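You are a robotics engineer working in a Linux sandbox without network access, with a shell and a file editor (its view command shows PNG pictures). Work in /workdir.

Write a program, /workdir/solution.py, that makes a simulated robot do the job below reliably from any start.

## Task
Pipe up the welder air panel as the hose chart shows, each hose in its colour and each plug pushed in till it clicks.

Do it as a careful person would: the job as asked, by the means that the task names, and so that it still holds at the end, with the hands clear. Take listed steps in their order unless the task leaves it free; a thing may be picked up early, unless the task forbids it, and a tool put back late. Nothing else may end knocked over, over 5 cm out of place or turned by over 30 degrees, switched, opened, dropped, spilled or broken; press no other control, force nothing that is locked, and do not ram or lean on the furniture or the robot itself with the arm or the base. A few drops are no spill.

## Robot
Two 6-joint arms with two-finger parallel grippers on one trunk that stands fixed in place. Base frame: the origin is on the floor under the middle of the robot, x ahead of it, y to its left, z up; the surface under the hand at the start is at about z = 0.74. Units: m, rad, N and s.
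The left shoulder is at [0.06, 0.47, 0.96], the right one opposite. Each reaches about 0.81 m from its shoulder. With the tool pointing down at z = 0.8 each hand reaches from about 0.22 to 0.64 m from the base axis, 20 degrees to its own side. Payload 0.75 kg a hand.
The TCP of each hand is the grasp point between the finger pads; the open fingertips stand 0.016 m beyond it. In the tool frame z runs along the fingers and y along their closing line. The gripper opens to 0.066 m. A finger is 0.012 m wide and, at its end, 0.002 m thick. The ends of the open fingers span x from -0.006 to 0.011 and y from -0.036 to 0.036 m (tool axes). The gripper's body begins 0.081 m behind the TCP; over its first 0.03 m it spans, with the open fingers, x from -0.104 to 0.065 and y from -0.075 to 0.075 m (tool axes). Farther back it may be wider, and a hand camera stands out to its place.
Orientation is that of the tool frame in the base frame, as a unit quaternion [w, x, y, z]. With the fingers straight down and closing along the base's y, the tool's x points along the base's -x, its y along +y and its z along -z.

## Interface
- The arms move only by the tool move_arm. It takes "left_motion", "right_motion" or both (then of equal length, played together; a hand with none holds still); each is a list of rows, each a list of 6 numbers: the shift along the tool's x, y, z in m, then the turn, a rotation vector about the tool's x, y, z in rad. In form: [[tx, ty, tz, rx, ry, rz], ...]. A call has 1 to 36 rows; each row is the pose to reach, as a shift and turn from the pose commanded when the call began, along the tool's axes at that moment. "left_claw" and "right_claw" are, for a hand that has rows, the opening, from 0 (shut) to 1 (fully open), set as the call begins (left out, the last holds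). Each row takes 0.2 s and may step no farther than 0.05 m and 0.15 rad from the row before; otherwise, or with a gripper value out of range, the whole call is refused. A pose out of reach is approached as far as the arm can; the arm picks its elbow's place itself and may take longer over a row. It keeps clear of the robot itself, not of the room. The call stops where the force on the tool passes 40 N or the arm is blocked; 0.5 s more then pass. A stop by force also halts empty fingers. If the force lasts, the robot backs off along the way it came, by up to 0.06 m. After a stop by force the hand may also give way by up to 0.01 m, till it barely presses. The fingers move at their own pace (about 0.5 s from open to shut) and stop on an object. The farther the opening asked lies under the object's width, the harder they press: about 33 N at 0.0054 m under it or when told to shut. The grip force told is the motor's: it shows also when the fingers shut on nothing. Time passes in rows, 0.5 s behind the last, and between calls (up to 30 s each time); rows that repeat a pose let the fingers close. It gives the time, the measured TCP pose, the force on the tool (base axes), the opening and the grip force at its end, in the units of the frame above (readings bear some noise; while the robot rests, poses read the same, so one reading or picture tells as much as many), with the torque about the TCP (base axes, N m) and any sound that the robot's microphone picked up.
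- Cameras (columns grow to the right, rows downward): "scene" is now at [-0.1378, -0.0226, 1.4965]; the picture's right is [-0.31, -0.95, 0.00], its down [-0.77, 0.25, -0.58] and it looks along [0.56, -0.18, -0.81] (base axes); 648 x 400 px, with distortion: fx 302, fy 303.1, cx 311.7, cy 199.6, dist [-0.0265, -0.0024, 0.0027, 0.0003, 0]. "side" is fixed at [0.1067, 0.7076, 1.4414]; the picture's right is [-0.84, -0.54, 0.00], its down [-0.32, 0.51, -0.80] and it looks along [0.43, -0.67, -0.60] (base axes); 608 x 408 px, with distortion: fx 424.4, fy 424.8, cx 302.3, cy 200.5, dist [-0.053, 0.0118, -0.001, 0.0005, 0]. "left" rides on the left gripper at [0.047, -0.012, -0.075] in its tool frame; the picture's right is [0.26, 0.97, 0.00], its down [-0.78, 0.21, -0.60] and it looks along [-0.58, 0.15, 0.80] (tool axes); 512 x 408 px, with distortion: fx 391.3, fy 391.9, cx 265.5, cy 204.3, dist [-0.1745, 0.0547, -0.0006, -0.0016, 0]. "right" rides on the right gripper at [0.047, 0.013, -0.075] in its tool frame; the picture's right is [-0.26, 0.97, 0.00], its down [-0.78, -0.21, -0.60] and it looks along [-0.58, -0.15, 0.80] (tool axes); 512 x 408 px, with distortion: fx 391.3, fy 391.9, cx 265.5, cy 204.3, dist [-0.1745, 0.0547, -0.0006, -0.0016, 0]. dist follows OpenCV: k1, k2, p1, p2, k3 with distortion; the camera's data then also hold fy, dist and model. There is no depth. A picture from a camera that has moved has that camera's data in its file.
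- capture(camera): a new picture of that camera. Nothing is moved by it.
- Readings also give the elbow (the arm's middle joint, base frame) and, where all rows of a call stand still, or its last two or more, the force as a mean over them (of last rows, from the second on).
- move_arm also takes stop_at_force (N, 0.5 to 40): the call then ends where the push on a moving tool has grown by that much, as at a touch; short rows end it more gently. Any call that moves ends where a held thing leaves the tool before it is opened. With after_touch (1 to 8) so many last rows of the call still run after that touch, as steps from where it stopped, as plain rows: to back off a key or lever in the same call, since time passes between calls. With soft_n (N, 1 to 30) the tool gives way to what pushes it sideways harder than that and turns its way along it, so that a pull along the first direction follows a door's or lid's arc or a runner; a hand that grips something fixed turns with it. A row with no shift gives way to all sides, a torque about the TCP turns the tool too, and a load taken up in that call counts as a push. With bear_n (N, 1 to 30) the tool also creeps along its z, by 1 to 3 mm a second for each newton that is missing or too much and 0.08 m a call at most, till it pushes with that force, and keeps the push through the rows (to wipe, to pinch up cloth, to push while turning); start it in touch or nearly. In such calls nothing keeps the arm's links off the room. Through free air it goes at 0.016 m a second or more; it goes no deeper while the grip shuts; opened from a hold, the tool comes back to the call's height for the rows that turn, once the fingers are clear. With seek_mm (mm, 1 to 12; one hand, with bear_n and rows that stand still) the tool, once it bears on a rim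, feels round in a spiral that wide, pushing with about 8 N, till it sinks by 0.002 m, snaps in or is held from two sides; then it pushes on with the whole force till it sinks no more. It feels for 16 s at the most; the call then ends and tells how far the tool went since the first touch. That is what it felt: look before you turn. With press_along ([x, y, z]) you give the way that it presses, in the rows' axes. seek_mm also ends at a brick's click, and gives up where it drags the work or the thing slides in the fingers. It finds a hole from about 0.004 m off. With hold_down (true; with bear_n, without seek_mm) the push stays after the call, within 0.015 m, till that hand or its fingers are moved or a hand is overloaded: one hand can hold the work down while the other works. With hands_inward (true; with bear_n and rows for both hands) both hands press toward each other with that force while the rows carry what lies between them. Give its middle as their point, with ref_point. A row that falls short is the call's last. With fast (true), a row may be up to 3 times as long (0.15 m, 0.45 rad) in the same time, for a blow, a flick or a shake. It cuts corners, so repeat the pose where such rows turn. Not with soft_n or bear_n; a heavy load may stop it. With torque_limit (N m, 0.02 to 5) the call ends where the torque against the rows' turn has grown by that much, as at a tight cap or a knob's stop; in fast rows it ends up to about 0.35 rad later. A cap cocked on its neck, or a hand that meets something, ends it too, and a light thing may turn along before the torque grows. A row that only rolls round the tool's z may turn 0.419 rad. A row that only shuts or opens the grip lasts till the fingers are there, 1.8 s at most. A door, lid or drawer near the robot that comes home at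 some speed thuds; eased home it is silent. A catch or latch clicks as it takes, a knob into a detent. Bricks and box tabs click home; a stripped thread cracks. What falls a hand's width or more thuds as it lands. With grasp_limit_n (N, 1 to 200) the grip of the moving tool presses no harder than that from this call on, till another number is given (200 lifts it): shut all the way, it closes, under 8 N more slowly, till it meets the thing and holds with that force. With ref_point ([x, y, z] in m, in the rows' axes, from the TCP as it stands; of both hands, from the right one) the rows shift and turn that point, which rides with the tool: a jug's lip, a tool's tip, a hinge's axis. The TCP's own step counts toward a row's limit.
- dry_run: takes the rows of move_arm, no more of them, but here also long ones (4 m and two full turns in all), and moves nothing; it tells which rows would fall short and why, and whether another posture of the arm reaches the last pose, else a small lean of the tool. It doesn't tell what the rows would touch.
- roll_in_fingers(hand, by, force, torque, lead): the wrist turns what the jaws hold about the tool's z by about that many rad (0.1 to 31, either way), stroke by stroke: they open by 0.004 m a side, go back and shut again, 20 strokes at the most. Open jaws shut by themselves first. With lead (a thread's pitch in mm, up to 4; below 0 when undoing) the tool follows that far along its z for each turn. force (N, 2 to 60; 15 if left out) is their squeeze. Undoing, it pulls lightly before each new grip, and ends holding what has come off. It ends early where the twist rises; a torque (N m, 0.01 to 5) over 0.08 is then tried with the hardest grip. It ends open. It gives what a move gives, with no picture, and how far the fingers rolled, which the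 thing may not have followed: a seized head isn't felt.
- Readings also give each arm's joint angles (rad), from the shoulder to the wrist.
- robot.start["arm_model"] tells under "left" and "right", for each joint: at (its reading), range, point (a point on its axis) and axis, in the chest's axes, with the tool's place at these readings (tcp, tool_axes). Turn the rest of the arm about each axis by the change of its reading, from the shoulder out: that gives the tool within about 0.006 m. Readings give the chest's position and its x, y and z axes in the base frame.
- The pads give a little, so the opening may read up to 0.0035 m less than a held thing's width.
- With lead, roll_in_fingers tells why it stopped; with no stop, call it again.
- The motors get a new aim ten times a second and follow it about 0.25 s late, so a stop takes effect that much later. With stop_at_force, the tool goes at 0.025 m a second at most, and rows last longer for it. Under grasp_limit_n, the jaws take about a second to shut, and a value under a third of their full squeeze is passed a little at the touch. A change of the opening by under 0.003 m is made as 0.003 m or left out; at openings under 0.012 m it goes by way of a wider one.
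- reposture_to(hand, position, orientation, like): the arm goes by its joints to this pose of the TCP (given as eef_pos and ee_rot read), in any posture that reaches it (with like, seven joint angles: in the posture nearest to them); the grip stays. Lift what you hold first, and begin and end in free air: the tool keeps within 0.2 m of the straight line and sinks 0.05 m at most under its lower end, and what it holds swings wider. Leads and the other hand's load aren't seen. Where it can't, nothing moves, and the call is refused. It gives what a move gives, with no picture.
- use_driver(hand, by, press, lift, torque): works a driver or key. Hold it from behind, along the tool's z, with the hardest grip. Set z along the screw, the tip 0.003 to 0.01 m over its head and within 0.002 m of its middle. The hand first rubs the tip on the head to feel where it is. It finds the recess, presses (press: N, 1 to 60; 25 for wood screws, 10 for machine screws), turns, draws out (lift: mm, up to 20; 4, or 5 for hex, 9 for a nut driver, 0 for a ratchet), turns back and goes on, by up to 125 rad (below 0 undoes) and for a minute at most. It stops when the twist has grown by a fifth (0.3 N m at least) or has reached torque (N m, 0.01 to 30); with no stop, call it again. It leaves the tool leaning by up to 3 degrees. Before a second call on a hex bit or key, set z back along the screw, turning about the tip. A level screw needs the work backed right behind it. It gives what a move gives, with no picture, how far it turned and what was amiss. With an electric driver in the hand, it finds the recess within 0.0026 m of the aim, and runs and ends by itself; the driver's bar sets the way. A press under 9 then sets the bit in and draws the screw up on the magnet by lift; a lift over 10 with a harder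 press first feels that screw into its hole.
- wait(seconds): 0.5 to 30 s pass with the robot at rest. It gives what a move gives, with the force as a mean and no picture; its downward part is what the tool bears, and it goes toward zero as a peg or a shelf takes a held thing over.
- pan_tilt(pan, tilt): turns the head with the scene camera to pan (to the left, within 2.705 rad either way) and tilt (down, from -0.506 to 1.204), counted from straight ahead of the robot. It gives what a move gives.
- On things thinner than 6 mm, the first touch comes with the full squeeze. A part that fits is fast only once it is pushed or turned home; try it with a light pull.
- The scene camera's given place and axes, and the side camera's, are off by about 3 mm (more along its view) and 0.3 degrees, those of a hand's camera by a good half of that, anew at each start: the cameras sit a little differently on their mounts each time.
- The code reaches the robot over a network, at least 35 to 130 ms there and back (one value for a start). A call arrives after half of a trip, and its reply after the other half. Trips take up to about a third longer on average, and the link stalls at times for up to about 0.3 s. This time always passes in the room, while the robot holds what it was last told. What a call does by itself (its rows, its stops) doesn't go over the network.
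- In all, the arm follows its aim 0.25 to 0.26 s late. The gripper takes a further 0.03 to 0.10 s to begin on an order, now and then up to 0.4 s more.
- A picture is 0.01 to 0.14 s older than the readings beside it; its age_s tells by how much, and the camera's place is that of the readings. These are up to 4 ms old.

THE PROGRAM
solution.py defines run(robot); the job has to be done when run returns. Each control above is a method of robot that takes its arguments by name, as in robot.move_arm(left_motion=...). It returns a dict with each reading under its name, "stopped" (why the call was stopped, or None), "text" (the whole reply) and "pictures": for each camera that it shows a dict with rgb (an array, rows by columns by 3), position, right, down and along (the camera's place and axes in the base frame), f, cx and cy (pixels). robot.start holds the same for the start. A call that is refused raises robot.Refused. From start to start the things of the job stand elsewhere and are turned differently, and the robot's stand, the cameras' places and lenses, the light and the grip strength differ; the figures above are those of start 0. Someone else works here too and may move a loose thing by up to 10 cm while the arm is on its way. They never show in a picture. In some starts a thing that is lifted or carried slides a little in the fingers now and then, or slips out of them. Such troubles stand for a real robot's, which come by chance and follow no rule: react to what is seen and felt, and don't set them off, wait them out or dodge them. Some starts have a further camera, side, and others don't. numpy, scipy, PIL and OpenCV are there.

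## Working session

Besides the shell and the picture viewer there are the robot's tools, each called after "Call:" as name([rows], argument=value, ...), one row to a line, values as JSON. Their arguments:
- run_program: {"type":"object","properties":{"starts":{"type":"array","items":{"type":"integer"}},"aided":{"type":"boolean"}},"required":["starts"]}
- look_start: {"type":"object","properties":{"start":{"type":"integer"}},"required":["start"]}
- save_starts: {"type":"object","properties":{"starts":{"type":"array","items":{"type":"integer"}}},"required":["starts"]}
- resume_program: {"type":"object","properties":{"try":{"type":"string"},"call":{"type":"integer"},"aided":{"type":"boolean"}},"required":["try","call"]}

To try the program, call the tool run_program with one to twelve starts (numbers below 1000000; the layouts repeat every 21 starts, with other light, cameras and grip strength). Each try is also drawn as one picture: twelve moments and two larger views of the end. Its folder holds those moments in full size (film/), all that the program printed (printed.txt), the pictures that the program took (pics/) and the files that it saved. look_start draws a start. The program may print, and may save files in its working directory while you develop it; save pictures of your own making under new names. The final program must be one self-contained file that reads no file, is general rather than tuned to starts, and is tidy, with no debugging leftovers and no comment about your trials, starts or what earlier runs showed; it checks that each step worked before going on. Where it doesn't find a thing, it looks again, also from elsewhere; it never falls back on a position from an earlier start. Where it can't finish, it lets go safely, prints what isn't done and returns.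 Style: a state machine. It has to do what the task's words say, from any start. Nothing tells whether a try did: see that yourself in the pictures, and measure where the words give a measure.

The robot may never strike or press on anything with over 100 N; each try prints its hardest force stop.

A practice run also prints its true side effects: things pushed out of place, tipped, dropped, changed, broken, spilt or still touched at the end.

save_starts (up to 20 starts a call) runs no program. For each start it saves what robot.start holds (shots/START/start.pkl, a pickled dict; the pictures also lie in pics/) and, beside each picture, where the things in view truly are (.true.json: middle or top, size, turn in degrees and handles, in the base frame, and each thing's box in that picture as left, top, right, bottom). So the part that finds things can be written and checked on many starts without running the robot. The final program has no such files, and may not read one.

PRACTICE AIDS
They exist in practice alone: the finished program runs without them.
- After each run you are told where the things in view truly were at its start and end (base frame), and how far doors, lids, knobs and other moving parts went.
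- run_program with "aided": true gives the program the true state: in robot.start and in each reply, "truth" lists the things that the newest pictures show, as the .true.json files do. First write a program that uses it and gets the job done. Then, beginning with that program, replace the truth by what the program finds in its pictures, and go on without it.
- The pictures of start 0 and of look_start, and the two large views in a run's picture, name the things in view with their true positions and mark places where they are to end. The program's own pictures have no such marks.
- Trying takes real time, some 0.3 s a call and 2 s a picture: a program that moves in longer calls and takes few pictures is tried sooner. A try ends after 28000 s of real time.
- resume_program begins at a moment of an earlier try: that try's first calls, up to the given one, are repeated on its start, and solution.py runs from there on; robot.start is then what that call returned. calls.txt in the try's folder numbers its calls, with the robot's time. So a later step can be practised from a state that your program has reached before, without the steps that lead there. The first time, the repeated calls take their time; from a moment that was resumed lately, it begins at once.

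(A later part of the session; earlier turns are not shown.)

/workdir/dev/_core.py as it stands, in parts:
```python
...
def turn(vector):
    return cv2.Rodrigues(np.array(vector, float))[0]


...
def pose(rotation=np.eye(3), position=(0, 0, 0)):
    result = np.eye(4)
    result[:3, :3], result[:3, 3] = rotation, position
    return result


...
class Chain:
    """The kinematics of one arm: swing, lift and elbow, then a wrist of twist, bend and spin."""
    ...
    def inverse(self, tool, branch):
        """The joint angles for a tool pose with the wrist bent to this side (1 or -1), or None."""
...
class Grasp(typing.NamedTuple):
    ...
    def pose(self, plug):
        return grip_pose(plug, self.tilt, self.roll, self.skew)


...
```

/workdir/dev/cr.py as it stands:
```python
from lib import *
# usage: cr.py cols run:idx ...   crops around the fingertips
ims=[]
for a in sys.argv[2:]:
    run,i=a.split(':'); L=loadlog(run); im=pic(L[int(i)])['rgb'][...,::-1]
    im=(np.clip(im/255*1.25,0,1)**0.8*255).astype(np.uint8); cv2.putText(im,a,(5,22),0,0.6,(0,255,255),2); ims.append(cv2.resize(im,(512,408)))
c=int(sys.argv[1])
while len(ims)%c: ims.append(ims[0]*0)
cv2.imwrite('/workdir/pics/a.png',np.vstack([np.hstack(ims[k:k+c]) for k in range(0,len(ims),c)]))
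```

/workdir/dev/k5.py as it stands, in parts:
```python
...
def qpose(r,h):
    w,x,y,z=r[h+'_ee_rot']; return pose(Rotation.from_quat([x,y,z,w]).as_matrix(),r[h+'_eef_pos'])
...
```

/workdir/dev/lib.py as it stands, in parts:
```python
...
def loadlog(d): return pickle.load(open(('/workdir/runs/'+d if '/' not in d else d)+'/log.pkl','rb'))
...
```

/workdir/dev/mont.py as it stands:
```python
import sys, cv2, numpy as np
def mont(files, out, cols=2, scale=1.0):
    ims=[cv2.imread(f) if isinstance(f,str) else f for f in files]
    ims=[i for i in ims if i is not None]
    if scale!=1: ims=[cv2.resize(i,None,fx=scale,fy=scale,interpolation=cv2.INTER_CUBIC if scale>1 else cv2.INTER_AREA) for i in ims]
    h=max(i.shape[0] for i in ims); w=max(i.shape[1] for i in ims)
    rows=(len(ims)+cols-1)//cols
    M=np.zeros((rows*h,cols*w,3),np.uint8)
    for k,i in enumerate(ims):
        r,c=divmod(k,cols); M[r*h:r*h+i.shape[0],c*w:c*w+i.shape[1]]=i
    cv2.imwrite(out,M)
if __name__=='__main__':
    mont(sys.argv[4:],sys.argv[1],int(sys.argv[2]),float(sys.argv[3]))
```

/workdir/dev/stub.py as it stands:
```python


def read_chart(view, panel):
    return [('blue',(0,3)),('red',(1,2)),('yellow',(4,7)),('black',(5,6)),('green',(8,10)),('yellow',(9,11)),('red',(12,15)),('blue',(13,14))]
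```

View /workdir/pics/a.png

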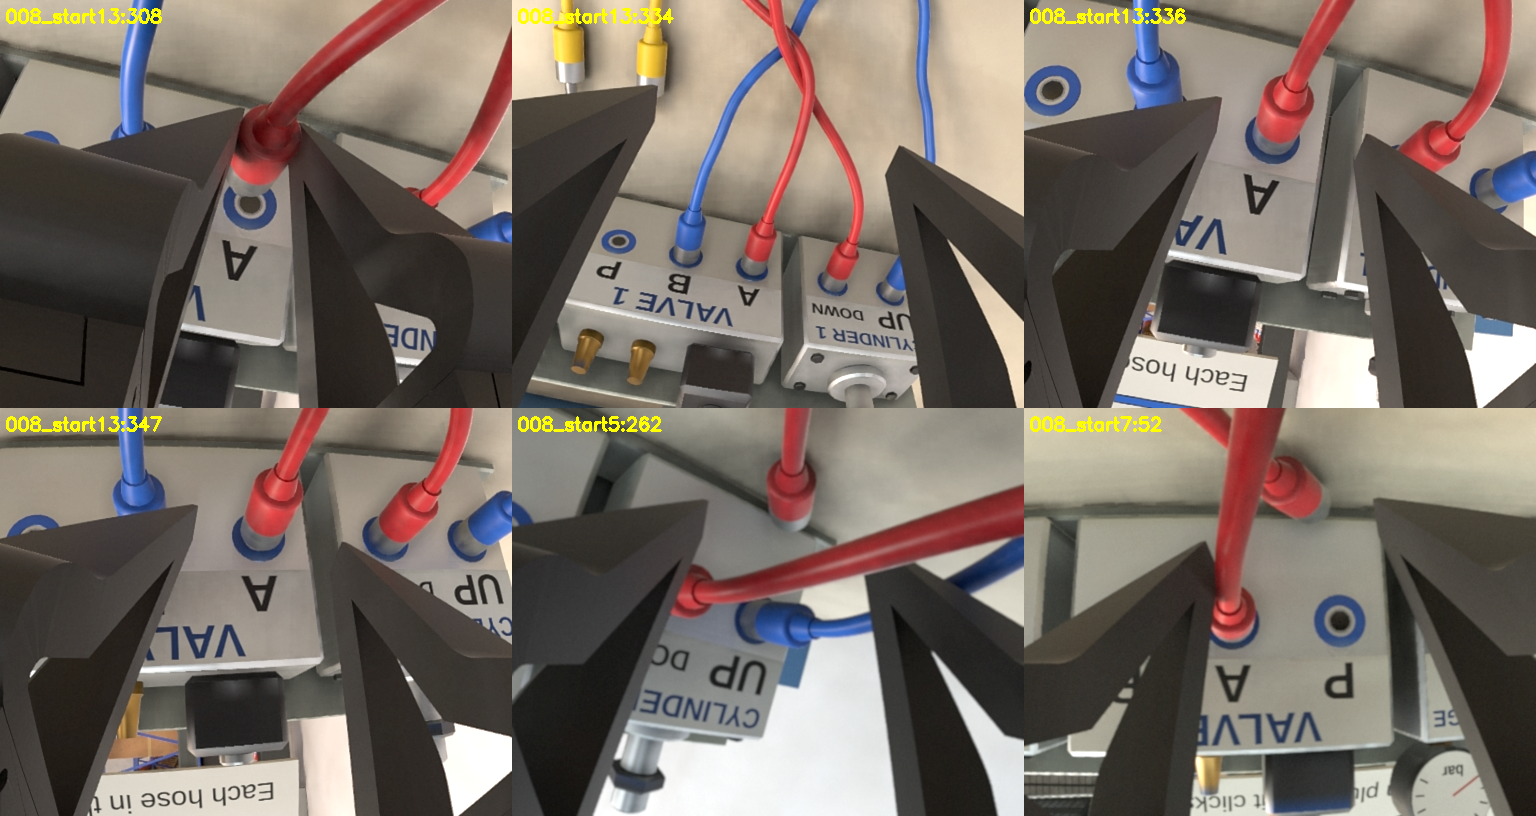

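```bash
cd /workdir/dev; cat > k9.py <<'E'
from lib import *
from k5 import qpose
def steps(run,h):
    L=loadlog(run); st=L[0][2]; ch=Chain(st['arm_model'][h],st['chest position'],1 if h=='left' else -1); aim=qpose(st,h); out={}
    for i,(n,kw,r) in enumerate(L):
        if n=='reposture_to' and kw['hand']==h:
            w,x,y,z=kw['orientation']; aim=pose(Rotation.from_quat([x,y,z,w]).as_matrix(),kw['position'])
        elif n=='move_arm' and h+'_motion' in kw:
            s=kw[h+'_motion'][-1]; aim=aim@pose(turn(s[3:]),s[:3])
            if 'now the measured' in r['text']: aim=qpose(r,h)
        else: continue
        b=np.sign(r[h+'_joint angles'][5])
        out[i]=dict(aim=aim,read=qpose(r,h),qa=ch.inverse(aim,b),q=np.array(r[h+'_joint angles'])[Chain.USED],qi=ch.inverse(qpose(r,h),b),t=r['clock'],F=r[h+'_ft_force'],n=len(kw.get(h+'_motion',[])),text=r['text'],ch=ch)
    return out
if __name__=='__main__':
    S=steps(sys.argv[1],sys.argv[2]); p=None; f=lambda v,d=0:' '.join('%5.*f'%(d,x*1e3) for x in v)
    for i in range(int(sys.argv[3]),int(sys.argv[4])):
        if i not in S: continue
        s=S[i]
        if p: print(i,s['n'],'%.1f'%(s['t']-p['t']),'daim',f(s['qa']-p['qa']),'| dq',f(s['q']-p['q']),'| lag',f(s['qa']-s['q']),'| xyz',f((s['read']-s['aim'])[:3,3],1))
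        else: print(s['q'])
        p=s
E
python k9.py 008_start7 left 105 127; python k9.py 008_start13 left 302 314
```

```text
[ 0.951  0.829  1.267 -0.717  0.682  1.48 ]
107 3 1.7 daim   -21    19   -20   -33   -27     2 | dq   -21    19    -2   -49   -28    17 | lag     5    -7   -13   -15    -2    11 | xyz  -2.4   6.7 -10.8
108 1 0.8 daim    -1     5   -39    29    23   -38 | dq     0     5   -35    28    13   -36 | lag     4    -7   -17   -15     8     9 | xyz  -3.1   4.9 -10.8
109 1 0.8 daim   -10     4    -4     3    -6   -11 | dq   -10     2    -3     5     1   -12 | lag     3    -5   -18   -16     1    10 | xyz  -3.8   5.2 -10.5
111 1 1.2 daim    -7     8   -14     7     1   -14 | dq    -5    12   -23    10    -1   -18 | lag     2    -9    -9   -19     3    14 | xyz  -3.7   3.4 -11.0
112 1 0.8 daim    -8     0     2     0    -7    -5 | dq    -7     2    -1     0     0    -2 | lag     1   -10    -6   -19    -4    12 | xyz  -3.8   3.3 -10.4
113 1 0.8 daim    -4     6   -10     4     1    -8 | dq    -4     5     0     2    -2    -5 | lag     1    -9   -16   -17    -1     8 | xyz  -4.6   5.2 -12.2
114 1 0.9 daim    -2     9   -24    13    10   -18 | dq     0    11   -27    21     7   -23 | lag    -1   -11   -13   -25     2    13 | xyz  -5.9   3.4 -14.0
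115 1 0.8 daim    -9     2    -8    -2     1    -6 | dq    -2     2    -7    14     2   -17 | lag    -7   -11   -15   -40     1    24 | xyz -11.3  -0.4 -15.4
116 1 0.8 daim    -6    -2    -0    -6    -1     1 | dq     0     1     0    -2     0     2 | lag   -13   -14   -15   -44     1    23 | xyz -14.6  -3.1 -17.2
117 1 0.8 daim    15   -10    10    37     2   -14 | dq    -3     0    -1    16     0   -14 | lag     5   -24    -4   -23     3    23 | xyz  -3.1   4.3 -18.1
118 5 1.7 daim    30   -22    88   -92   -26   118 | dq    35   -42   106   -99   -25   134 | lag     0    -4   -21   -16     2     7 | xyz  -5.5   5.8 -10.8
119 1 0.8 daim    -8     8   -45    34    22   -49 | dq    -9     9   -42    33    11   -49 | lag     2    -5   -25   -15    13     8 | xyz  -5.0   4.3 -12.1
120 1 0.8 daim    -8     1    -2     3    -4    -9 | dq    -9     2    -3     5     0   -10 | lag     3    -6   -23   -17     9     8 | xyz  -5.1   4.7 -12.5
122 1 1.2 daim    -1     4    -8     4     3    -6 | dq    -1     5   -14     7     1   -11 | lag     2    -7   -17   -20    10    13 | xyz  -4.6   3.6 -12.2
123 1 0.8 daim    -6     3     0    -1    -6    -3 | dq    -7     4    -2     0     0    -5 | lag     3    -9   -15   -20     4    14 | xyz  -4.0   4.7 -12.5
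124 1 0.8 daim    -1     7   -15     7     5   -10 | dq    -2     7   -16    10     0   -12 | lag     3    -9   -14   -23    10    16 | xyz  -3.8   3.7 -12.2
125 1 0.8 daim    -6     4    -7     4    -1    -9 | dq    -7     3    -3     4     2    -9 | lag     5    -8   -18   -23     6    17 | xyz  -3.9   5.3 -12.4
126 1 0.9 daim    -4     6   -12     6     2   -11 | dq    -2     4   -12     7     2   -10 | lag     3    -6   -18   -24     6    16 | xyz  -4.7   4.3 -11.7
[ 0.702  0.696  1.477 -0.483  0.672  1.068]
303 1 0.8 daim    -5     0    -5    -4    -0    -3 | dq    -2     2    -2    -2    -2    -5 | lag   -55   -25   -35   -50   -20    10 | xyz -34.6 -16.1 -29.0
304 1 1.0 daim    49     4    25    50    14    -8 | dq    -2     0     2    -2    -7     9 | lag    -4   -22   -12     2     2    -7 | xyz  -6.4   2.7 -15.5
305 7 2.0 daim    69   -57   184  -257  -103   306 | dq    65   -73   186  -255  -103   296 | lag     0    -5   -14     0     1     3 | xyz  -3.3   4.1  -6.1
306 1 0.8 daim     2     0    -6     6     5    -6 | dq    -2     0    -1     4    -1    -3 | lag     4    -5   -19     3     8     0 | xyz  -3.3   5.2  -7.6
307 1 0.8 daim    -6     6   -15    11     3   -18 | dq    -2     5   -20    10     1   -18 | lag     0    -4   -14     4    10     0 | xyz  -3.5   2.8  -6.4
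309 1 1.1 daim   -14    -2     1     5    -7   -16 | dq   -15     2    -3    14     2   -22 | lag     1    -7   -10    -5     1     6 | xyz  -3.5   3.4  -7.1
310 1 0.8 daim    -3     7   -13     7     3   -11 | dq    -2     7   -16     9     5   -13 | lag    -0    -7    -8    -7    -1     7 | xyz  -3.0   2.5  -6.4
311 1 1.0 daim    -5     4    -4     1    -2    -5 | dq    -5     2    -3     2     0    -5 | lag     0    -6    -8    -7    -3     7 | xyz  -3.2   3.5  -5.9
312 1 0.8 daim    -3     9   -15     7     3   -11 | dq    -2    10   -16     7     2   -10 | lag    -1    -7    -7    -7    -2     6 | xyz  -3.2   2.5  -6.0
313 1 0.8 daim    -4     6   -11     7     2   -11 | dq     0     3    -9     8     5    -4 | lag    -5    -4    -9    -8    -5    -1 | xyz  -5.1   1.9  -6.5
```

```bash
cd /workdir; V=1 python dev/tr.py 008_start2 422 450 | cut -c1-620; V=1 python dev/tr.py 008_start1 419 455 | cut -c1-480;  V=1 python dev/tr.py 008_start2 290 330 | cut -c1-620; grep -h "grip gap" runs/008_*/trace.txt | awk '$5>1{print $5}' | sort -n | awk '{a[NR]=$1}END{print a[1],a[int(NR/4)],a[int(NR/2)],a[NR]}'
```

```text
black6 t=422 #406 r b1 0.45 r0.00 k0.0 o27 c1.1 at [-150 -95 12]/-12/0 s0.57 land [-32 123 8]/0/0 s0.00 g14.4
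   #410 [6] held [-1.0 0.9 5.2] pitch -1.0 yaw -0.7 s 0.82 tip [-22.6 4.8 1.6]
   #414 [6] held [-1.2 0.8 5.5] pitch -1.2 yaw -0.9 s 0.85 tip [-8.1 2.2 2.3]
   -12.5(2.9,1.6)f-/10 -8.7(2.1,2.0)f-/11 -5.8(-0.6,0.8)f-/6 -4.3(-0.8,-1.4)f-/10 -1.3(0.4,-0.1)f-/11 2.7(-0.5,-0.1)f0/11 3.9(-0.1,-0.7)f0/13 4.8(-0.1,-1.6)f3/13 5.9(0.0,-2.0)f6/16 7.5(-0.0,-1.5)f9/15 10.6(-0.2,0.2)f12/23 10.8(0.6,-1.1)f12/27 10.9(0.8,-1.2)f15/26 11.1(0.9,-1.1)f18/23 11.8(0.7,-0.9)f21/21 12.0(0.8,-0.9)f24/29 12.6(0.7,-0.8)f27/34 17.2(-0.9,2.0)f30/28 34.9(-10.5,11.5)f30/-2 STOP
   -12.6(3.8,2.3)f-/10 -9.3(1.3,1.0)f-/10
 !t=448 #414 align, black #7: the plug has slipped from the fingers

blue13 t=419 #380 r b1 0.85 r-0.08 k-0.2 o32 c8.6 at [-26 -303 8]/-23/1 s0.81 g14.5
   #387 [] held [4.9 1.7 -0.3] pitch 3.1 yaw -0.1 s 0.46 tip [-33.5 1.0 -1.3]
   #391 [] held [3.2 0.5 5.8] pitch -0.8 yaw -0.5 s 0.45 tip [-3.4 -0.6 1.4]
   -12.9(2.4,2.5)f-/6 -8.9(1.2,0.8)f-/6 -3.4(0.6,0.8)f-/0 -3.2(1.5,1.2)f-/0 -2.5(-1.1,-1.4)f-/3 -0.8(-0.3,-0.4)f0/5 2.5(-0.1,1.3)f3/5 5.8(-1.1,2.2)f3/6 8.7(-0.6,1.7)f3/5 12.4(-0.3,2.1)f3/6 13.3(1.0,-0.1)f3/11 15.1(1.8,0.7)f6/11 18.0(1.9,2.5)f9/11 21.9(2.2,4.3)f9/11 25.5(1.9,4.2)f9/11 28.4(2.1,3.0)f9/15 31.3(2.3,3.8)f9/14
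   #411 [] held [6.5 -1.4 9.3] pitch 9.8 yaw -0.9 s 0.48 tip [-9.4 -3.4 -9.0]

red12 t=290 #266 r b1 0.25 r-0.08 k0.0 o27 c2.6 at [-142 -175 8]/12/-0 s0.94 land [-32 -153 8]/0/0 s0.00 g14.5
   #270 [12] held [1.9 1.0 -0.4] pitch -0.0 yaw 0.3 s 0.80 tip [-27.3 6.0 5.6]
   #274 [12] held [1.9 1.1 -0.4] pitch -0.6 yaw 0.7 s 0.76 tip [-8.8 2.2 1.0]
   -13.5(2.4,1.7)f-/10 -9.4(1.9,0.6)f-/10 -6.7(-0.7,0.9)f-/10 -4.3(0.4,0.3)f-/9 0.1(1.4,-0.7)f-/11 2.4(0.0,0.0)f0/11 3.1(0.2,-0.5)f0/12 4.6(0.2,-0.8)f3/14 5.2(0.3,-0.6)f6/18 6.2(0.1,-0.8)f9/21 8.5(0.3,-0.5)f12/18 10.0(0.1,-0.7)f12/22 11.0(0.4,-1.1)f15/28 11.3(0.4,-1.1)f18/25 11.7(0.5,-0.9)f21/34 11.9(0.5,-0.9)f24/29 12.1(0.5,-0.9)f27/37 12.6(0.3,-0.9)f30/37 13.7(0.3,-0.2)f33/36
   #296 [12] held [1.6 1.0 0.7] pitch 6.0 yaw 1.0 s 0.79 tip [-8.4 17.5 -0.5]
   -12.2(-1.7,0.7)f-/11 -8.9(17.1,4.3)f-/9 -4.1(4.6,-1.1)f-/-5 -3.7(-1.4,-2.5)f-/-6 -4.6(-2.3,-3.2)f-/4 -2.1(-1.5,0.9)f0/6 -0.2(-0.5,2.5)f0/8 0.5(-0.1,3.6)f3/17 0.5(-0.1,3.6)f6/20
   #308 [12] held [1.7 1.0 0.5] pitch 6.2 yaw 0.6 s 0.77 tip [-7.8 4.4 3.5]
25.9 32.7 33.0 34.1
```

```bash
cd /workdir/dev; grep -h "black" ../runs/008_start*/trace.txt | grep -E "^ +\*?[0-9]+ black" | sed 's/.* s//' | sort -n | awk '{a[NR]=$1}END{for(i=1;i<=10;i++)printf "%s ",a[int(NR*i/10)]; print NR}'; grep -E "look|black" ../runs/008_start7/trace.txt | sed -n '/black6 t=392/,$p' | head -24 | cut -c1-120;  python cr.py 3 008_start2:388 008_start2:390 008_start2:406 008_start7:378 008_start7:380 008_start1:391
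```

```text
0.52 0.58 0.63 0.66 0.70 0.73 0.78 0.81 0.83 0.87 76
GRASP black6 t=392 #351 l b1 tilt 0.65 roll -0.08 skew 0.0 open 27 cost 2.1 at [-76 -82 8]/1/-1 s0.62 land [-32 123 8]/1
CARRY black6 t=396 #353 
  #355 look rings [6] held [-2.3 -0.6 -0.0] pitch -5.7 yaw 0.1 s 0.71 tip [-26.7 -4.4 4.2]
ALIGN black6 t=401 #355 roll 0.00
  #359 look rings [6] held [-2.2 -0.5 0.1] pitch -8.1 yaw -0.0 s 0.71 tip [-8.6 -1.8 2.0]
PUSH black6 t=408 #362 
RELEASE black6 t=417 #373 
FIND black5 t=421 #376 
  #378 look rings [5] 
  #380 look rings [1, 2, 5] 
      *5 black [-8 281 8]/-159/-3 s0.54 
APPROACH black5 t=424 #380 
approach, black plug for port 6: the plug cannot be taken where it lies
RECOVER black5 t=424 #380 
FIND black5 t=427 #382 
  #384 look rings [1, 2] 
  #386 look rings [1, 2] 
  #388 look rings [1, 2, 5] 
      *5 black [-9 280 8]/-157/1 s0.51 
APPROACH black5 t=432 #388 
approach, black plug for port 6: the plug cannot be taken where it lies
RECOVER black5 t=432 #388 
FIND black5 t=435 #390 
  #392 look rings [1, 2] 
```

View /workdir/pics/a.png

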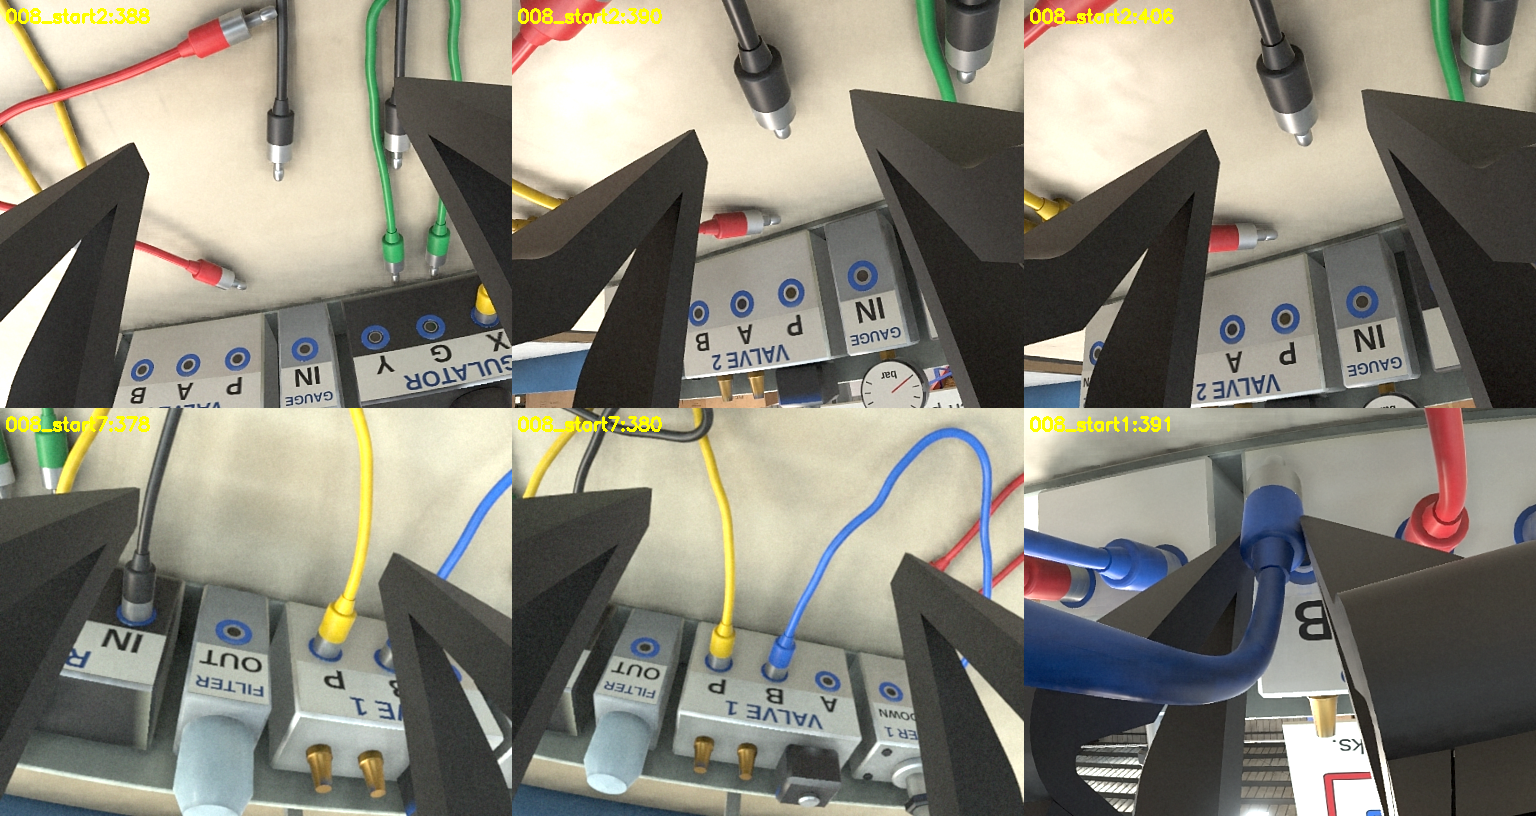

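```bash
cd /workdir; ls; wc -l src/*.py; cat build.sh; cat src/a_base.py
```

```text
build.sh
dev
pics
runs
shots
solution.py
src
start0
  227 src/a_base.py
   96 src/b_panel.py
  218 src/b_plug.py
   57 src/b_sheet.py
  301 src/c_arm.py
  229 src/d_plan.py
  340 src/e_job.py
 1468 total
#!/bin/bash
# usage: build.sh LIMIT [extra files]   (dev build)   |   build.sh final
cd /workdir
if [ "$1" = final ]; then cat src/[a-z]_*.py > solution.py; exit; fi
L=$1; shift
python - "$L" "$@" <<'P'
import sys,glob
s=''.join(open(f).read() for f in sorted(glob.glob('src/[a-z]_*.py')))
if 'def read_chart' not in s: s+=open('dev/stub.py').read()
s+=open('dev/tail.py').read().replace('LIMIT_PLACEHOLDER',sys.argv[1]).replace('EXTRA_PLACEHOLDER',''.join(open(f).read() for f in sys.argv[2:]))
open('solution.py','w').write(s); compile(s,'s','exec')
P
"""Pipes up the welder air panel as its hose chart shows.

The head camera finds the panel and reads the chart. The hand cameras find the plugs, and the
blue rings of the ports serve to calibrate each arm's joint readings while it works.
"""
import enum
import functools
import itertools
import typing

import cv2
import numpy as np
from scipy import ndimage
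from scipy.linalg import block_diag
from scipy.optimize import linear_sum_assignment
from scipy.spatial.distance import cdist
from scipy.spatial.transform import Rotation

MM = 0.001
AHEAD, LEFT, UP = np.eye(3)
HANDS = ("left", "right")
COLOURS = ("red", "blue", "yellow", "green", "black")

# The bench and the panel's make: ports per block from left to right, and their spacing.
TABLE_Z = 0.74
BLOCKS = (2, 3, 1, 4, 1, 3, 2)
PORT_PITCH, BLOCK_PITCH, PORT_HEIGHT = 42 * MM, 54 * MM, 50 * MM
RING_RADIUS, RING_INSIDE = 10.5 * MM, 6.05 * MM
PANEL_TOP = 0.14

# A plug, along its axis from the seam between the coloured sleeve and the steel barrel.
PLUG_RADIUS = 8 * MM
BOOT_END, SLEEVE_END, BARREL_END, TIP = -26 * MM, -18 * MM, 12 * MM, 28 * MM

# The hull of one finger in tool axes, with y counted outward from its pad.
FINGER = MM * np.array([[7, 0, 17], [7, 1.5, 17], [-3, 0, 16.5], [-22, 5, -50], [-22, 30, -50],
                        [20, 30, -50], [15, 3, -50]])
FULL_OPENING = 66 * MM


class Trouble(Exception):
    """A step did not work out."""


# ---------------------------------------------------------------- geometry

def unit(v):
    return v / np.maximum(np.linalg.norm(v, axis=-1, keepdims=True), 1e-12)


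def turn(vector):
    return cv2.Rodrigues(np.array(vector, float))[0]


def turn_vector(matrix):
    return Rotation.from_matrix(matrix).as_rotvec()


def pose(rotation=np.eye(3), position=(0, 0, 0)):
    result = np.eye(4)
    result[:3, :3], result[:3, 3] = rotation, position
    return result


def place(frame, points):
    return np.asarray(points, float) @ frame[:3, :3].T + frame[:3, 3]


def shifted(frame, shift):
    return pose(frame[:3, :3], frame[:3, 3] + shift)


def between(first, second, share):
    spin = turn_vector(first[:3, :3].T @ second[:3, :3])
    return pose(first[:3, :3] @ turn(spin * share), first[:3, 3] + share * (second - first)[:3, 3])


def heading(yaw, pitch=0.0):
    yaw, pitch = np.broadcast_arrays(yaw, pitch)
    return np.stack([np.cos(yaw) * np.cos(pitch), np.sin(yaw) * np.cos(pitch), np.sin(pitch)], -1)


def upright(axis):
    """The axes (forward, left, up) of a thing that points along axis."""
    left = unit(np.cross(UP, axis))
    return np.column_stack([axis, left, np.cross(axis, left)])


def sample(image, pixels):
    """Bilinear samples of an image at pixels of any shape (..., 2)."""
    flat = pixels.reshape(-1, 2).astype(np.float32)
    count = len(flat)
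    grid = np.resize(flat, (count // 512 + 1, 512, 2))
    values = cv2.remap(image, grid, None, cv2.INTER_LINEAR, borderMode=cv2.BORDER_REPLICATE)
    return values.reshape((-1,) + image.shape[2:])[:count].reshape(pixels.shape[:-1] + image.shape[2:])


class Plug:
    """Where a plug is: its seam and the way that it points."""

    def __init__(self, colour, seam, axis, score=0.0):
        self.colour, self.seam, self.axis, self.score = colour, np.array(seam), unit(np.array(axis)), score

    def at(self, along):
        return self.seam + along * self.axis

    def axes(self):
        """Its axes (forward, left, up), with left as near to y as can be."""
        up = unit(np.cross(self.axis, [0, 1, 0]))
        return np.column_stack([self.axis, np.cross(up, self.axis), up])

    def moved(self, frame):
        return Plug(self.colour, place(frame, self.seam), frame[:3, :3] @ self.axis, self.score)

    def hulls(self):
        """Corners of three convex bodies that make it up: the nipple, the body and the boot."""
        angles = np.arange(8) * np.pi / 4
        circle = np.column_stack([np.cos(angles), np.sin(angles)]) @ upright(self.axis)[:, 1:].T
        parts = ((BARREL_END, TIP, 3.5 * MM), (SLEEVE_END, BARREL_END, 8.5 * MM), (-45 * MM, SLEEVE_END, 5 * MM))
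        return [np.vstack([self.at(first) + radius * circle, self.at(last) + radius * circle])
                for first, last, radius in parts]


class Panel:
    """The row of ports; its frame has x into the ports, y to the left and z up."""

    STEPS = [step for size in BLOCKS for step in [BLOCK_PITCH] + [PORT_PITCH] * (size - 1)]
    SIDEWAYS = np.cumsum(STEPS).mean() - np.cumsum(STEPS)

    def __init__(self, x, y, yaw, z):
        self.frame = pose(turn(UP * yaw), (x, y, z))
        self.inward, self.left = self.frame[:3, 0], self.frame[:3, 1]
        self.middle = self.frame[:3, 3]
        self.ports = self.middle + self.SIDEWAYS[:, None] * self.left

    def local(self, points):
        return (points - self.middle) @ self.frame[:3, :3]

    def seated(self, colour, port):
        """The plug as it sits when it is home in this port."""
        return Plug(colour, self.ports[port] - BARREL_END * self.inward, self.inward)


# ---------------------------------------------------------------- pictures

class View:
    """A picture, its camera, and per colour a map of how much each pixel has it."""

    def __init__(self, picture):
        self.rgb = np.asarray(picture["rgb"], np.float32) / 255
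        self.smooth = cv2.GaussianBlur(self.rgb, (0, 0), 0.6)
        axes = np.column_stack([picture["right"], picture["down"], picture["along"]])
        self.frame = pose(Rotation.from_matrix(axes).as_matrix(), picture["position"])
        self.focal = np.array([picture["f"], picture.get("fy", picture["f"])], float)
        self.centre = np.array([picture["cx"], picture["cy"]], float)
        self.lens = np.array(picture.get("dist", np.zeros(5)), float)
        self.size = np.array(self.rgb.shape[1::-1])
        self.open = np.ones(self.rgb.shape[:2], np.float32)
        self.open[[0, 1, -2, -1]] = self.open[:, [0, 1, -2, -1]] = 0
        self.maps = {}

    @property
    def eye(self):
        return self.frame[:3, 3]

    def distort(self, x, y):
        k1, k2, p1, p2, k3 = self.lens
        r2 = np.minimum(x * x + y * y, 2.0)
        scale = 1 + r2 * (k1 + r2 * (k2 + r2 * k3))
        return (x * scale + 2 * p1 * x * y + p2 * (r2 + 2 * x * x),
                y * scale + p1 * (r2 + 2 * y * y) + 2 * p2 * x * y)

    def project(self, points, frame=None):
        frame = self.frame if frame is None else frame
        seen = (points - frame[:3, 3]) @ frame[:3, :3]
        depth = np.maximum(seen[..., 2], 1e-3)
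        x, y = np.clip(seen[..., 0] / depth, -3, 3), np.clip(seen[..., 1] / depth, -3, 3)
        return np.stack(self.distort(x, y), -1) * self.focal + self.centre

    def rays(self, pixels):
        wanted = (np.asarray(pixels, float) - self.centre) / self.focal
        ideal = wanted.copy()
        for _ in range(8):
            ideal += wanted - np.stack(self.distort(ideal[..., 0], ideal[..., 1]), -1)
        return unit(np.concatenate([ideal, np.ones_like(ideal[..., :1])], -1)) @ self.frame[:3, :3].T

    def on_plane(self, pixels, point, normal):
        rays = self.rays(pixels)
        return self.eye + rays * (((point - self.eye) @ normal) / (rays @ normal))[..., None]

    def visible(self, pixels):
        return sample(self.open, pixels) > 0.99

    def hide(self, points, margin):
        """Blanks out the convex body with these corners, grown by margin pixels."""
        pairs = np.array(list(itertools.combinations(points, 2)))
        edges = pairs[:, :1] + np.linspace(0, 1, 9)[:, None] * (pairs[:, 1:] - pairs[:, :1])
        hull = cv2.convexHull(self.project(edges.reshape(-1, 3)).astype(np.int32))
        cv2.fillConvexPoly(self.open, hull, 0)
        cv2.polylines(self.open, [hull], True, 0, 2 * margin + 1)

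    def colour(self, name):
        """From 0 to 1, how surely each pixel has this hose colour."""
        if name not in self.maps:
            self.maps[name] = np.clip(self.blackness() if name == "black" else self.tint(name), 0, 1).astype(np.float32)
        return self.maps[name]

    def tint(self, name):
        red, green, blue = np.moveaxis(self.smooth, -1, 0)
        lead, low, high = {"red": (red - np.maximum(green, blue), 0.22, 0.52),
                           "blue": (blue - np.maximum(red, green), 0.12, 0.38),
                           "green": (green - np.maximum(red, blue), 0.08, 0.32),
                           "yellow": (np.minimum(red, green) - blue, 0.22, 0.43)}[name]
        return (lead / (self.smooth.max(-1) + 0.03) - low) / (high - low)

    def blackness(self):
        """Dark and grey, unlike a shadow, which has the bench's hue; thin highlights are smoothed over."""
        level = self.smooth.mean(-1)
        hue = self.smooth / (level[..., None] + 0.03)
        hue -= hue.mean(-1, keepdims=True)
        grey = np.median(hue[level < np.percentile(level, 12)], axis=0)
        tinge = np.linalg.norm(cv2.GaussianBlur(hue, (0, 0), 1.0) - grey, axis=-1)
        width = 1 + 2 * int(1.5 * MM * self.focal[0] / max(self.eye[2] - TABLE_Z, 0.1))
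        level = cv2.morphologyEx(level, cv2.MORPH_OPEN, cv2.getStructuringElement(cv2.MORPH_ELLIPSE, (width, width)))
        return (0.6 - level / np.percentile(level, 88) - 2 * np.maximum(tinge - 0.03, 0)) / 0.24
```

```bash
cd /workdir; cat src/b_plug.py
```

```text
# ---------------------------------------------------------------- the plugs

def probe_table():
    """Points on and beside a plug as (along, lean, spread, sideways, part).

    A point lies at along + lean * c + spread * |c| on the axis, c being the cotangent of the
    angle between the axis and the line of sight.
    """
    rows = []
    for side in (-6, -3, 0, 3, 6):
        height = np.sqrt(64 - side ** 2)
        rows += [(-17.5 * (1 - f), height * f, -height * (1 - f), side, 0) for f in (0.1, 0.37, 0.63, 0.9)]
        rows += [(along, height, 0, side, 1) for along in (2, 5.5, 9)]
    for sign in (-1, 1):
        rows += [(along, 0, 0, 10 * sign, 2) for along in (-16, -11, -6, -1)]
        rows += [(along, 0, -3, 7.3 * sign, 3) for along in (-20.5, -24)]
        rows += [(along, 0, -3, 1.2 * sign, 4) for along in (-22, -26, -30)]
    rows = np.array(rows)
    return rows[:, :4].T * MM, rows[:, 4] == np.arange(5)[:, None]


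PROBES, PROBE_PARTS = probe_table()

# A plug's radius along its axis, its rims as (along, radius, way out, kind, degrees between points),
# and the stations at which its flanks are sought.
PROFILE = MM * np.array([[-34, -26.1, -26, -18.1, -18, -17, 11.5, 12, 12.1, 20, 22, 25, 27, 28],
                         [3, 3, 3.6, 5, 7, 8, 8, 7.6, 2.8, 2.8, 3.2, 3.1, 2.2, 0]])
RIMS = ((0, 8, 1, "seam", 9), (-17.4, 7.7, -1, "coloured", 10), (11.8, 7.8, 1, "steel", 12),
        (-18, 5.05, 1, "crease", 18), (-26, 3.5, 1, "crease", 24))
FLANKS = np.array([-30, -27.5, -24.5, -22, -19.5, -15, -12.5, -10, -7.5, -5, -2.5, 2, 4.5, 7, 9.5, 15, 22.5])


def plug_score(view, colour, seams, axes):
    """For each pose, how well the picture shows a plug there: 1 is a perfect match."""
    sight = unit(seams - view.eye)
    cosine = np.clip((sight * axes).sum(-1, keepdims=True), -0.95, 0.95)
    cot = cosine / np.sqrt(1 - cosine ** 2)
    along = PROBES[0] + PROBES[1] * cot + PROBES[2] * np.abs(cot)
    sideways = unit(np.cross(sight, axes))
    pixels = view.project(seams[:, None] + along[..., None] * axes[:, None] + PROBES[3][:, None] * sideways[:, None])
    seen = view.visible(pixels).astype(np.float32)
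    unseen = np.array([0.4, 0.6, 0.2, 0.2, 0.7], np.float32)
    counts = PROBE_PARTS.sum(1)
    share = ((sample(view.colour(colour), pixels) * seen) @ PROBE_PARTS.T + ((1 - seen) @ PROBE_PARTS.T) * unseen) / counts
    return share @ [1.0, -0.6, -0.6, -0.25, 0.3] - 0.3


def climb(view, colour, build, values, spans, rounds=4):
    """Searches the parameters of build(values) -> (seams, axes) for the best plug_score."""
    draws = np.random.default_rng(0).uniform(-1, 1, (rounds, 300, len(values)))
    draws[:, 0] = 0
    for k in range(rounds):
        trials = values + draws[k] * spans * 0.55 ** k
        scores = plug_score(view, colour, *build(trials))
        values = trials[scores.argmax()]
    seams, axes = build(values[None])
    return Plug(colour, seams[0], axes[0], scores.max())


def pierces(starts, ways, sign):
    """Whether rays in a plug's own axes meet its body, ahead of their starts (sign 1) or behind (-1)."""
    steps = sign * np.arange(1, 50) * MM
    points = starts[:, None] + steps[:, None] * ways[:, None]
    radii = np.interp(points[..., 0], *PROFILE, left=0, right=0)
    return (np.hypot(points[..., 1], points[..., 2]) < radii - 0.15 * MM).any(1)


def outline(plug, eye):
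    """The edges of a plug that the eye sees.

    Gives points in the plug's own axes, the way across the edge at each, and whether its colour ends there.
    """
    eye = (eye - plug.seam) @ upright(plug.axis)
    forward, near = np.array([1.0, 0, 0]), unit(eye * [0, 1, 1])
    sideways = np.cross(forward, near)
    rows = []
    for along, radius, way, kind, step in RIMS:
        angles = np.radians(np.arange(-180, 180, step))[:, None]
        radial = np.cos(angles) * near + np.sin(angles) * sideways
        points = MM * (along * forward + radius * radial)
        across = unit(np.cross(np.cross(forward, radial), points - eye))
        across *= way * np.sign(across[:, :1])
        rows += [(point, out, kind) for point, out in zip(points, across) if abs(out[0]) > 0.15]
    for along in FLANKS * MM:
        radius = np.interp(along, *PROFILE)
        cosine = min(radius / np.hypot(*eye[1:]), 1)
        for sign in (-1, 1):
            out = cosine * near + sign * np.sqrt(1 - cosine ** 2) * sideways
            rows.append((along * forward + radius * out, out, "coloured" if along < 0 else "steel"))
    ball = (TIP - 3 * MM) * forward
    ahead = unit(np.cross(sideways, ball - eye))
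    for angle in np.radians(np.arange(-75, 76, 15)):
        out = np.cos(angle) * ahead * np.sign(ahead[0]) + np.sin(angle) * sideways
        rows.append((ball + 3 * MM * out, out, "steel"))
    points, across, kinds = (np.array(column) for column in zip(*rows))
    beside = points + 0.5 * MM * across * np.isin(kinds, ("coloured", "steel"))[:, None]
    sight = unit(points - eye)
    free = ~pierces(beside, sight, 1) | np.isin(kinds, ("seam", "crease"))
    kept = free & ~pierces(beside, sight, -1)
    return points[kept], across[kept], np.isin(kinds[kept], ("coloured", "seam"))


def fit_plug(view, plug, axes, middle, slack, reaches=(2.5, 1.8, 1.2, 0.8)):
    """Fits a plug's outline to the picture's edges; its score tells the share of them that is found.

    The plug is expected at middle, pointing along the first of axes; slack tells how far off it may
    be along the three axes and in its turn about the second and third.
    """
    def build(values):
        return Plug(plug.colour, middle + axes @ values[:3], axes @ heading(values[4], values[3]))

    local = axes.T @ plug.axis
    values = np.append(axes.T @ (plug.seam - middle), [np.arcsin(local[2]), np.arctan2(local[1], local[0])])
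    pixel = np.linalg.norm(plug.seam - view.eye) / view.focal[0]
    for reach in reaches:
        now = build(values)
        body, across, coloured = outline(now, view.eye)
        frame = pose(upright(now.axis), now.seam)
        starts = view.project(place(frame, body))
        normals = unit(view.project(place(frame, body + MM * across)) - starts)
        span = reach * MM / pixel + 1
        steps = np.arange(-span - 2, span + 2.01, 0.5)
        pixels = starts[:, None] + steps[:, None] * normals[:, None]
        rgb = ndimage.gaussian_filter1d(sample(view.smooth, pixels), 1.4, axis=1, order=1)
        strength = np.linalg.norm(rgb, axis=2)
        share = sample(view.colour(plug.colour), pixels)
        drop = np.clip(np.roll(share, 4, 1) - np.roll(share, -4, 1), 0, 0.5) * 2
        strength[coloured] *= (0.1 + drop)[coloured]
        best = (strength * np.exp(-0.5 * (steps / span) ** 2))[:, 4:-4].argmax(1) + 4
        rows = np.arange(len(body))
        peak = strength[rows[:, None], best[:, None] + np.arange(-2, 3)] ** 2
        offsets = steps[best] + 0.5 * (peak @ np.arange(-2, 3)) / (peak.sum(1) + 1e-12)
        seen = view.visible(starts) & view.visible(starts + 3 * normals)
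        weights = seen * np.minimum(strength[rows, best] / np.where(coloured, 0.02, 0.012), 1)

        def misses(trial):
            moved = build(trial)
            spin = turn(np.cross(now.axis, moved.axis)) @ frame[:3, :3]
            return ((view.project(moved.seam + body @ spin.T) - starts) * normals).sum(1) - offsets

        slopes, first = jacobian(misses, values), values
        for _ in range(6):
            miss = slopes @ (values - first) - offsets
            trust = weights / (1 + (miss / (0.5 + 0.2 * reach * MM / pixel)) ** 2) ** 2
            pull = 1 / np.array(slack) ** 2 / (1 + (values / slack / 2) ** 2)
            values = values - np.linalg.solve((slopes.T * trust) @ slopes + np.diag(pull),
                                              slopes.T @ (trust * miss) + pull * values)
    plug = build(values)
    plug.score = np.sum(np.sqrt(weights) / (1 + (miss / (0.8 + 0.15 * MM / pixel)) ** 4)) / max(seen.sum(), 30)
    return plug


def fit_held(view, expected):
    """The plug between the fingers, in tool axes; expected is about where it should be."""
    guess, axes = expected.moved(view.tool), view.tool[:3, :3] @ expected.axes()
    starts = [guess]
    for pitch in np.radians(np.arange(-27, 28, 9)):
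        def build(trials):
            return guess.seam + trials @ axes.T, np.tile(axes @ heading(0, pitch), (len(trials), 1))

        starts.append(climb(view, expected.colour, build, np.zeros(3), [10 * MM, 3 * MM, 6 * MM]))
    fits = [fit_plug(view, start, axes, guess.seam, [5 * MM, 1.5 * MM, 3 * MM, 0.15, 0.02]) for start in starts]
    best = max(fits, key=lambda plug: plug.score - 0.15 * np.linalg.norm(plug.axis - guess.axis))
    return best.moved(np.linalg.inv(view.tool))


def sleeve_spots(view, colour):
    """Pixels in the middle of patches of this colour that are about as thick as a sleeve."""
    inside = ((view.colour(colour) > 0.5) & (view.open > 0)).astype(np.uint8)
    inside = cv2.morphologyEx(inside, cv2.MORPH_CLOSE, np.ones((3, 3), np.uint8))
    depth = cv2.GaussianBlur(cv2.distanceTransform(inside, cv2.DIST_L2, 5), (0, 0), 1.0)
    rows, columns = np.nonzero((depth == ndimage.maximum_filter(depth, 9)) & (depth > 1))
    pixels = np.column_stack([columns, rows]).astype(float)
    sink = -view.rays(pixels)[:, 2]
    distance = (view.eye[2] - TABLE_Z - PLUG_RADIUS) / np.maximum(sink, 1e-3)
    thickness = depth[rows, columns] * distance / view.focal[0]
    kept = []
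    for k in np.argsort(-thickness):
        apart = all(np.linalg.norm(pixels[k] - pixels[j]) > 1.2 * depth[rows[j], columns[j]] for j in kept)
        if apart and 3.8 * MM < thickness[k] < 22 * MM and distance[k] < 1.5:
            kept.append(k)
    return pixels[kept]


def find_plugs(view, colour, panel):
    """The loose plugs of this colour that the picture shows on the bench, the surest first."""
    plugs = []
    for pixel in sleeve_spots(view, colour):
        ray = view.rays(pixel)
        ground = view.on_plane(pixel, UP * (TABLE_Z + PLUG_RADIUS), UP)
        if not (-0.45 < panel.local(ground)[0] < 0.02 and abs(ground[1]) < 0.7):
            continue

        def build(trials):
            axes = heading(trials[:, 3], trials[:, 4])
            middles = ground + np.outer(trials[:, 2] / ray[2], ray) + trials[:, :2] @ np.eye(3)[:2]
            return middles - SLEEVE_END / 2 * axes, axes

        trials = np.array([(dx, dy, 0, yaw, 0) for yaw in np.radians(np.arange(0, 360, 12))
                           for dx in (-3 * MM, 0, 3 * MM) for dy in (-3 * MM, 0, 3 * MM)])
        scores = plug_score(view, colour, *build(trials))
        if scores.max() < 0.3:
            continue
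        plug = climb(view, colour, build, trials[scores.argmax()], [4 * MM, 4 * MM, 6 * MM, 0.25, 0.12])
        if plug.score < 0.5:
            continue
        level = unit(plug.axis * [1, 1, 0])
        plug = fit_plug(view, plug, upright(level), np.append(plug.seam[:2], TABLE_Z + PLUG_RADIUS),
                        [0.02, 0.02, 2 * MM, 0.06, 0.3])
        plug.score = 0.5 * (plug_score(view, colour, plug.seam[None], plug.axis[None])[0] + plug.score)
        plugs.append(plug)
    kept = []
    for plug in sorted(plugs, key=lambda plug: -plug.score):
        if plug.score > 0.5 and all(np.linalg.norm(plug.at(-9 * MM) - other.at(-9 * MM)) > 14 * MM for other in kept):
            kept.append(plug)
    return kept
```

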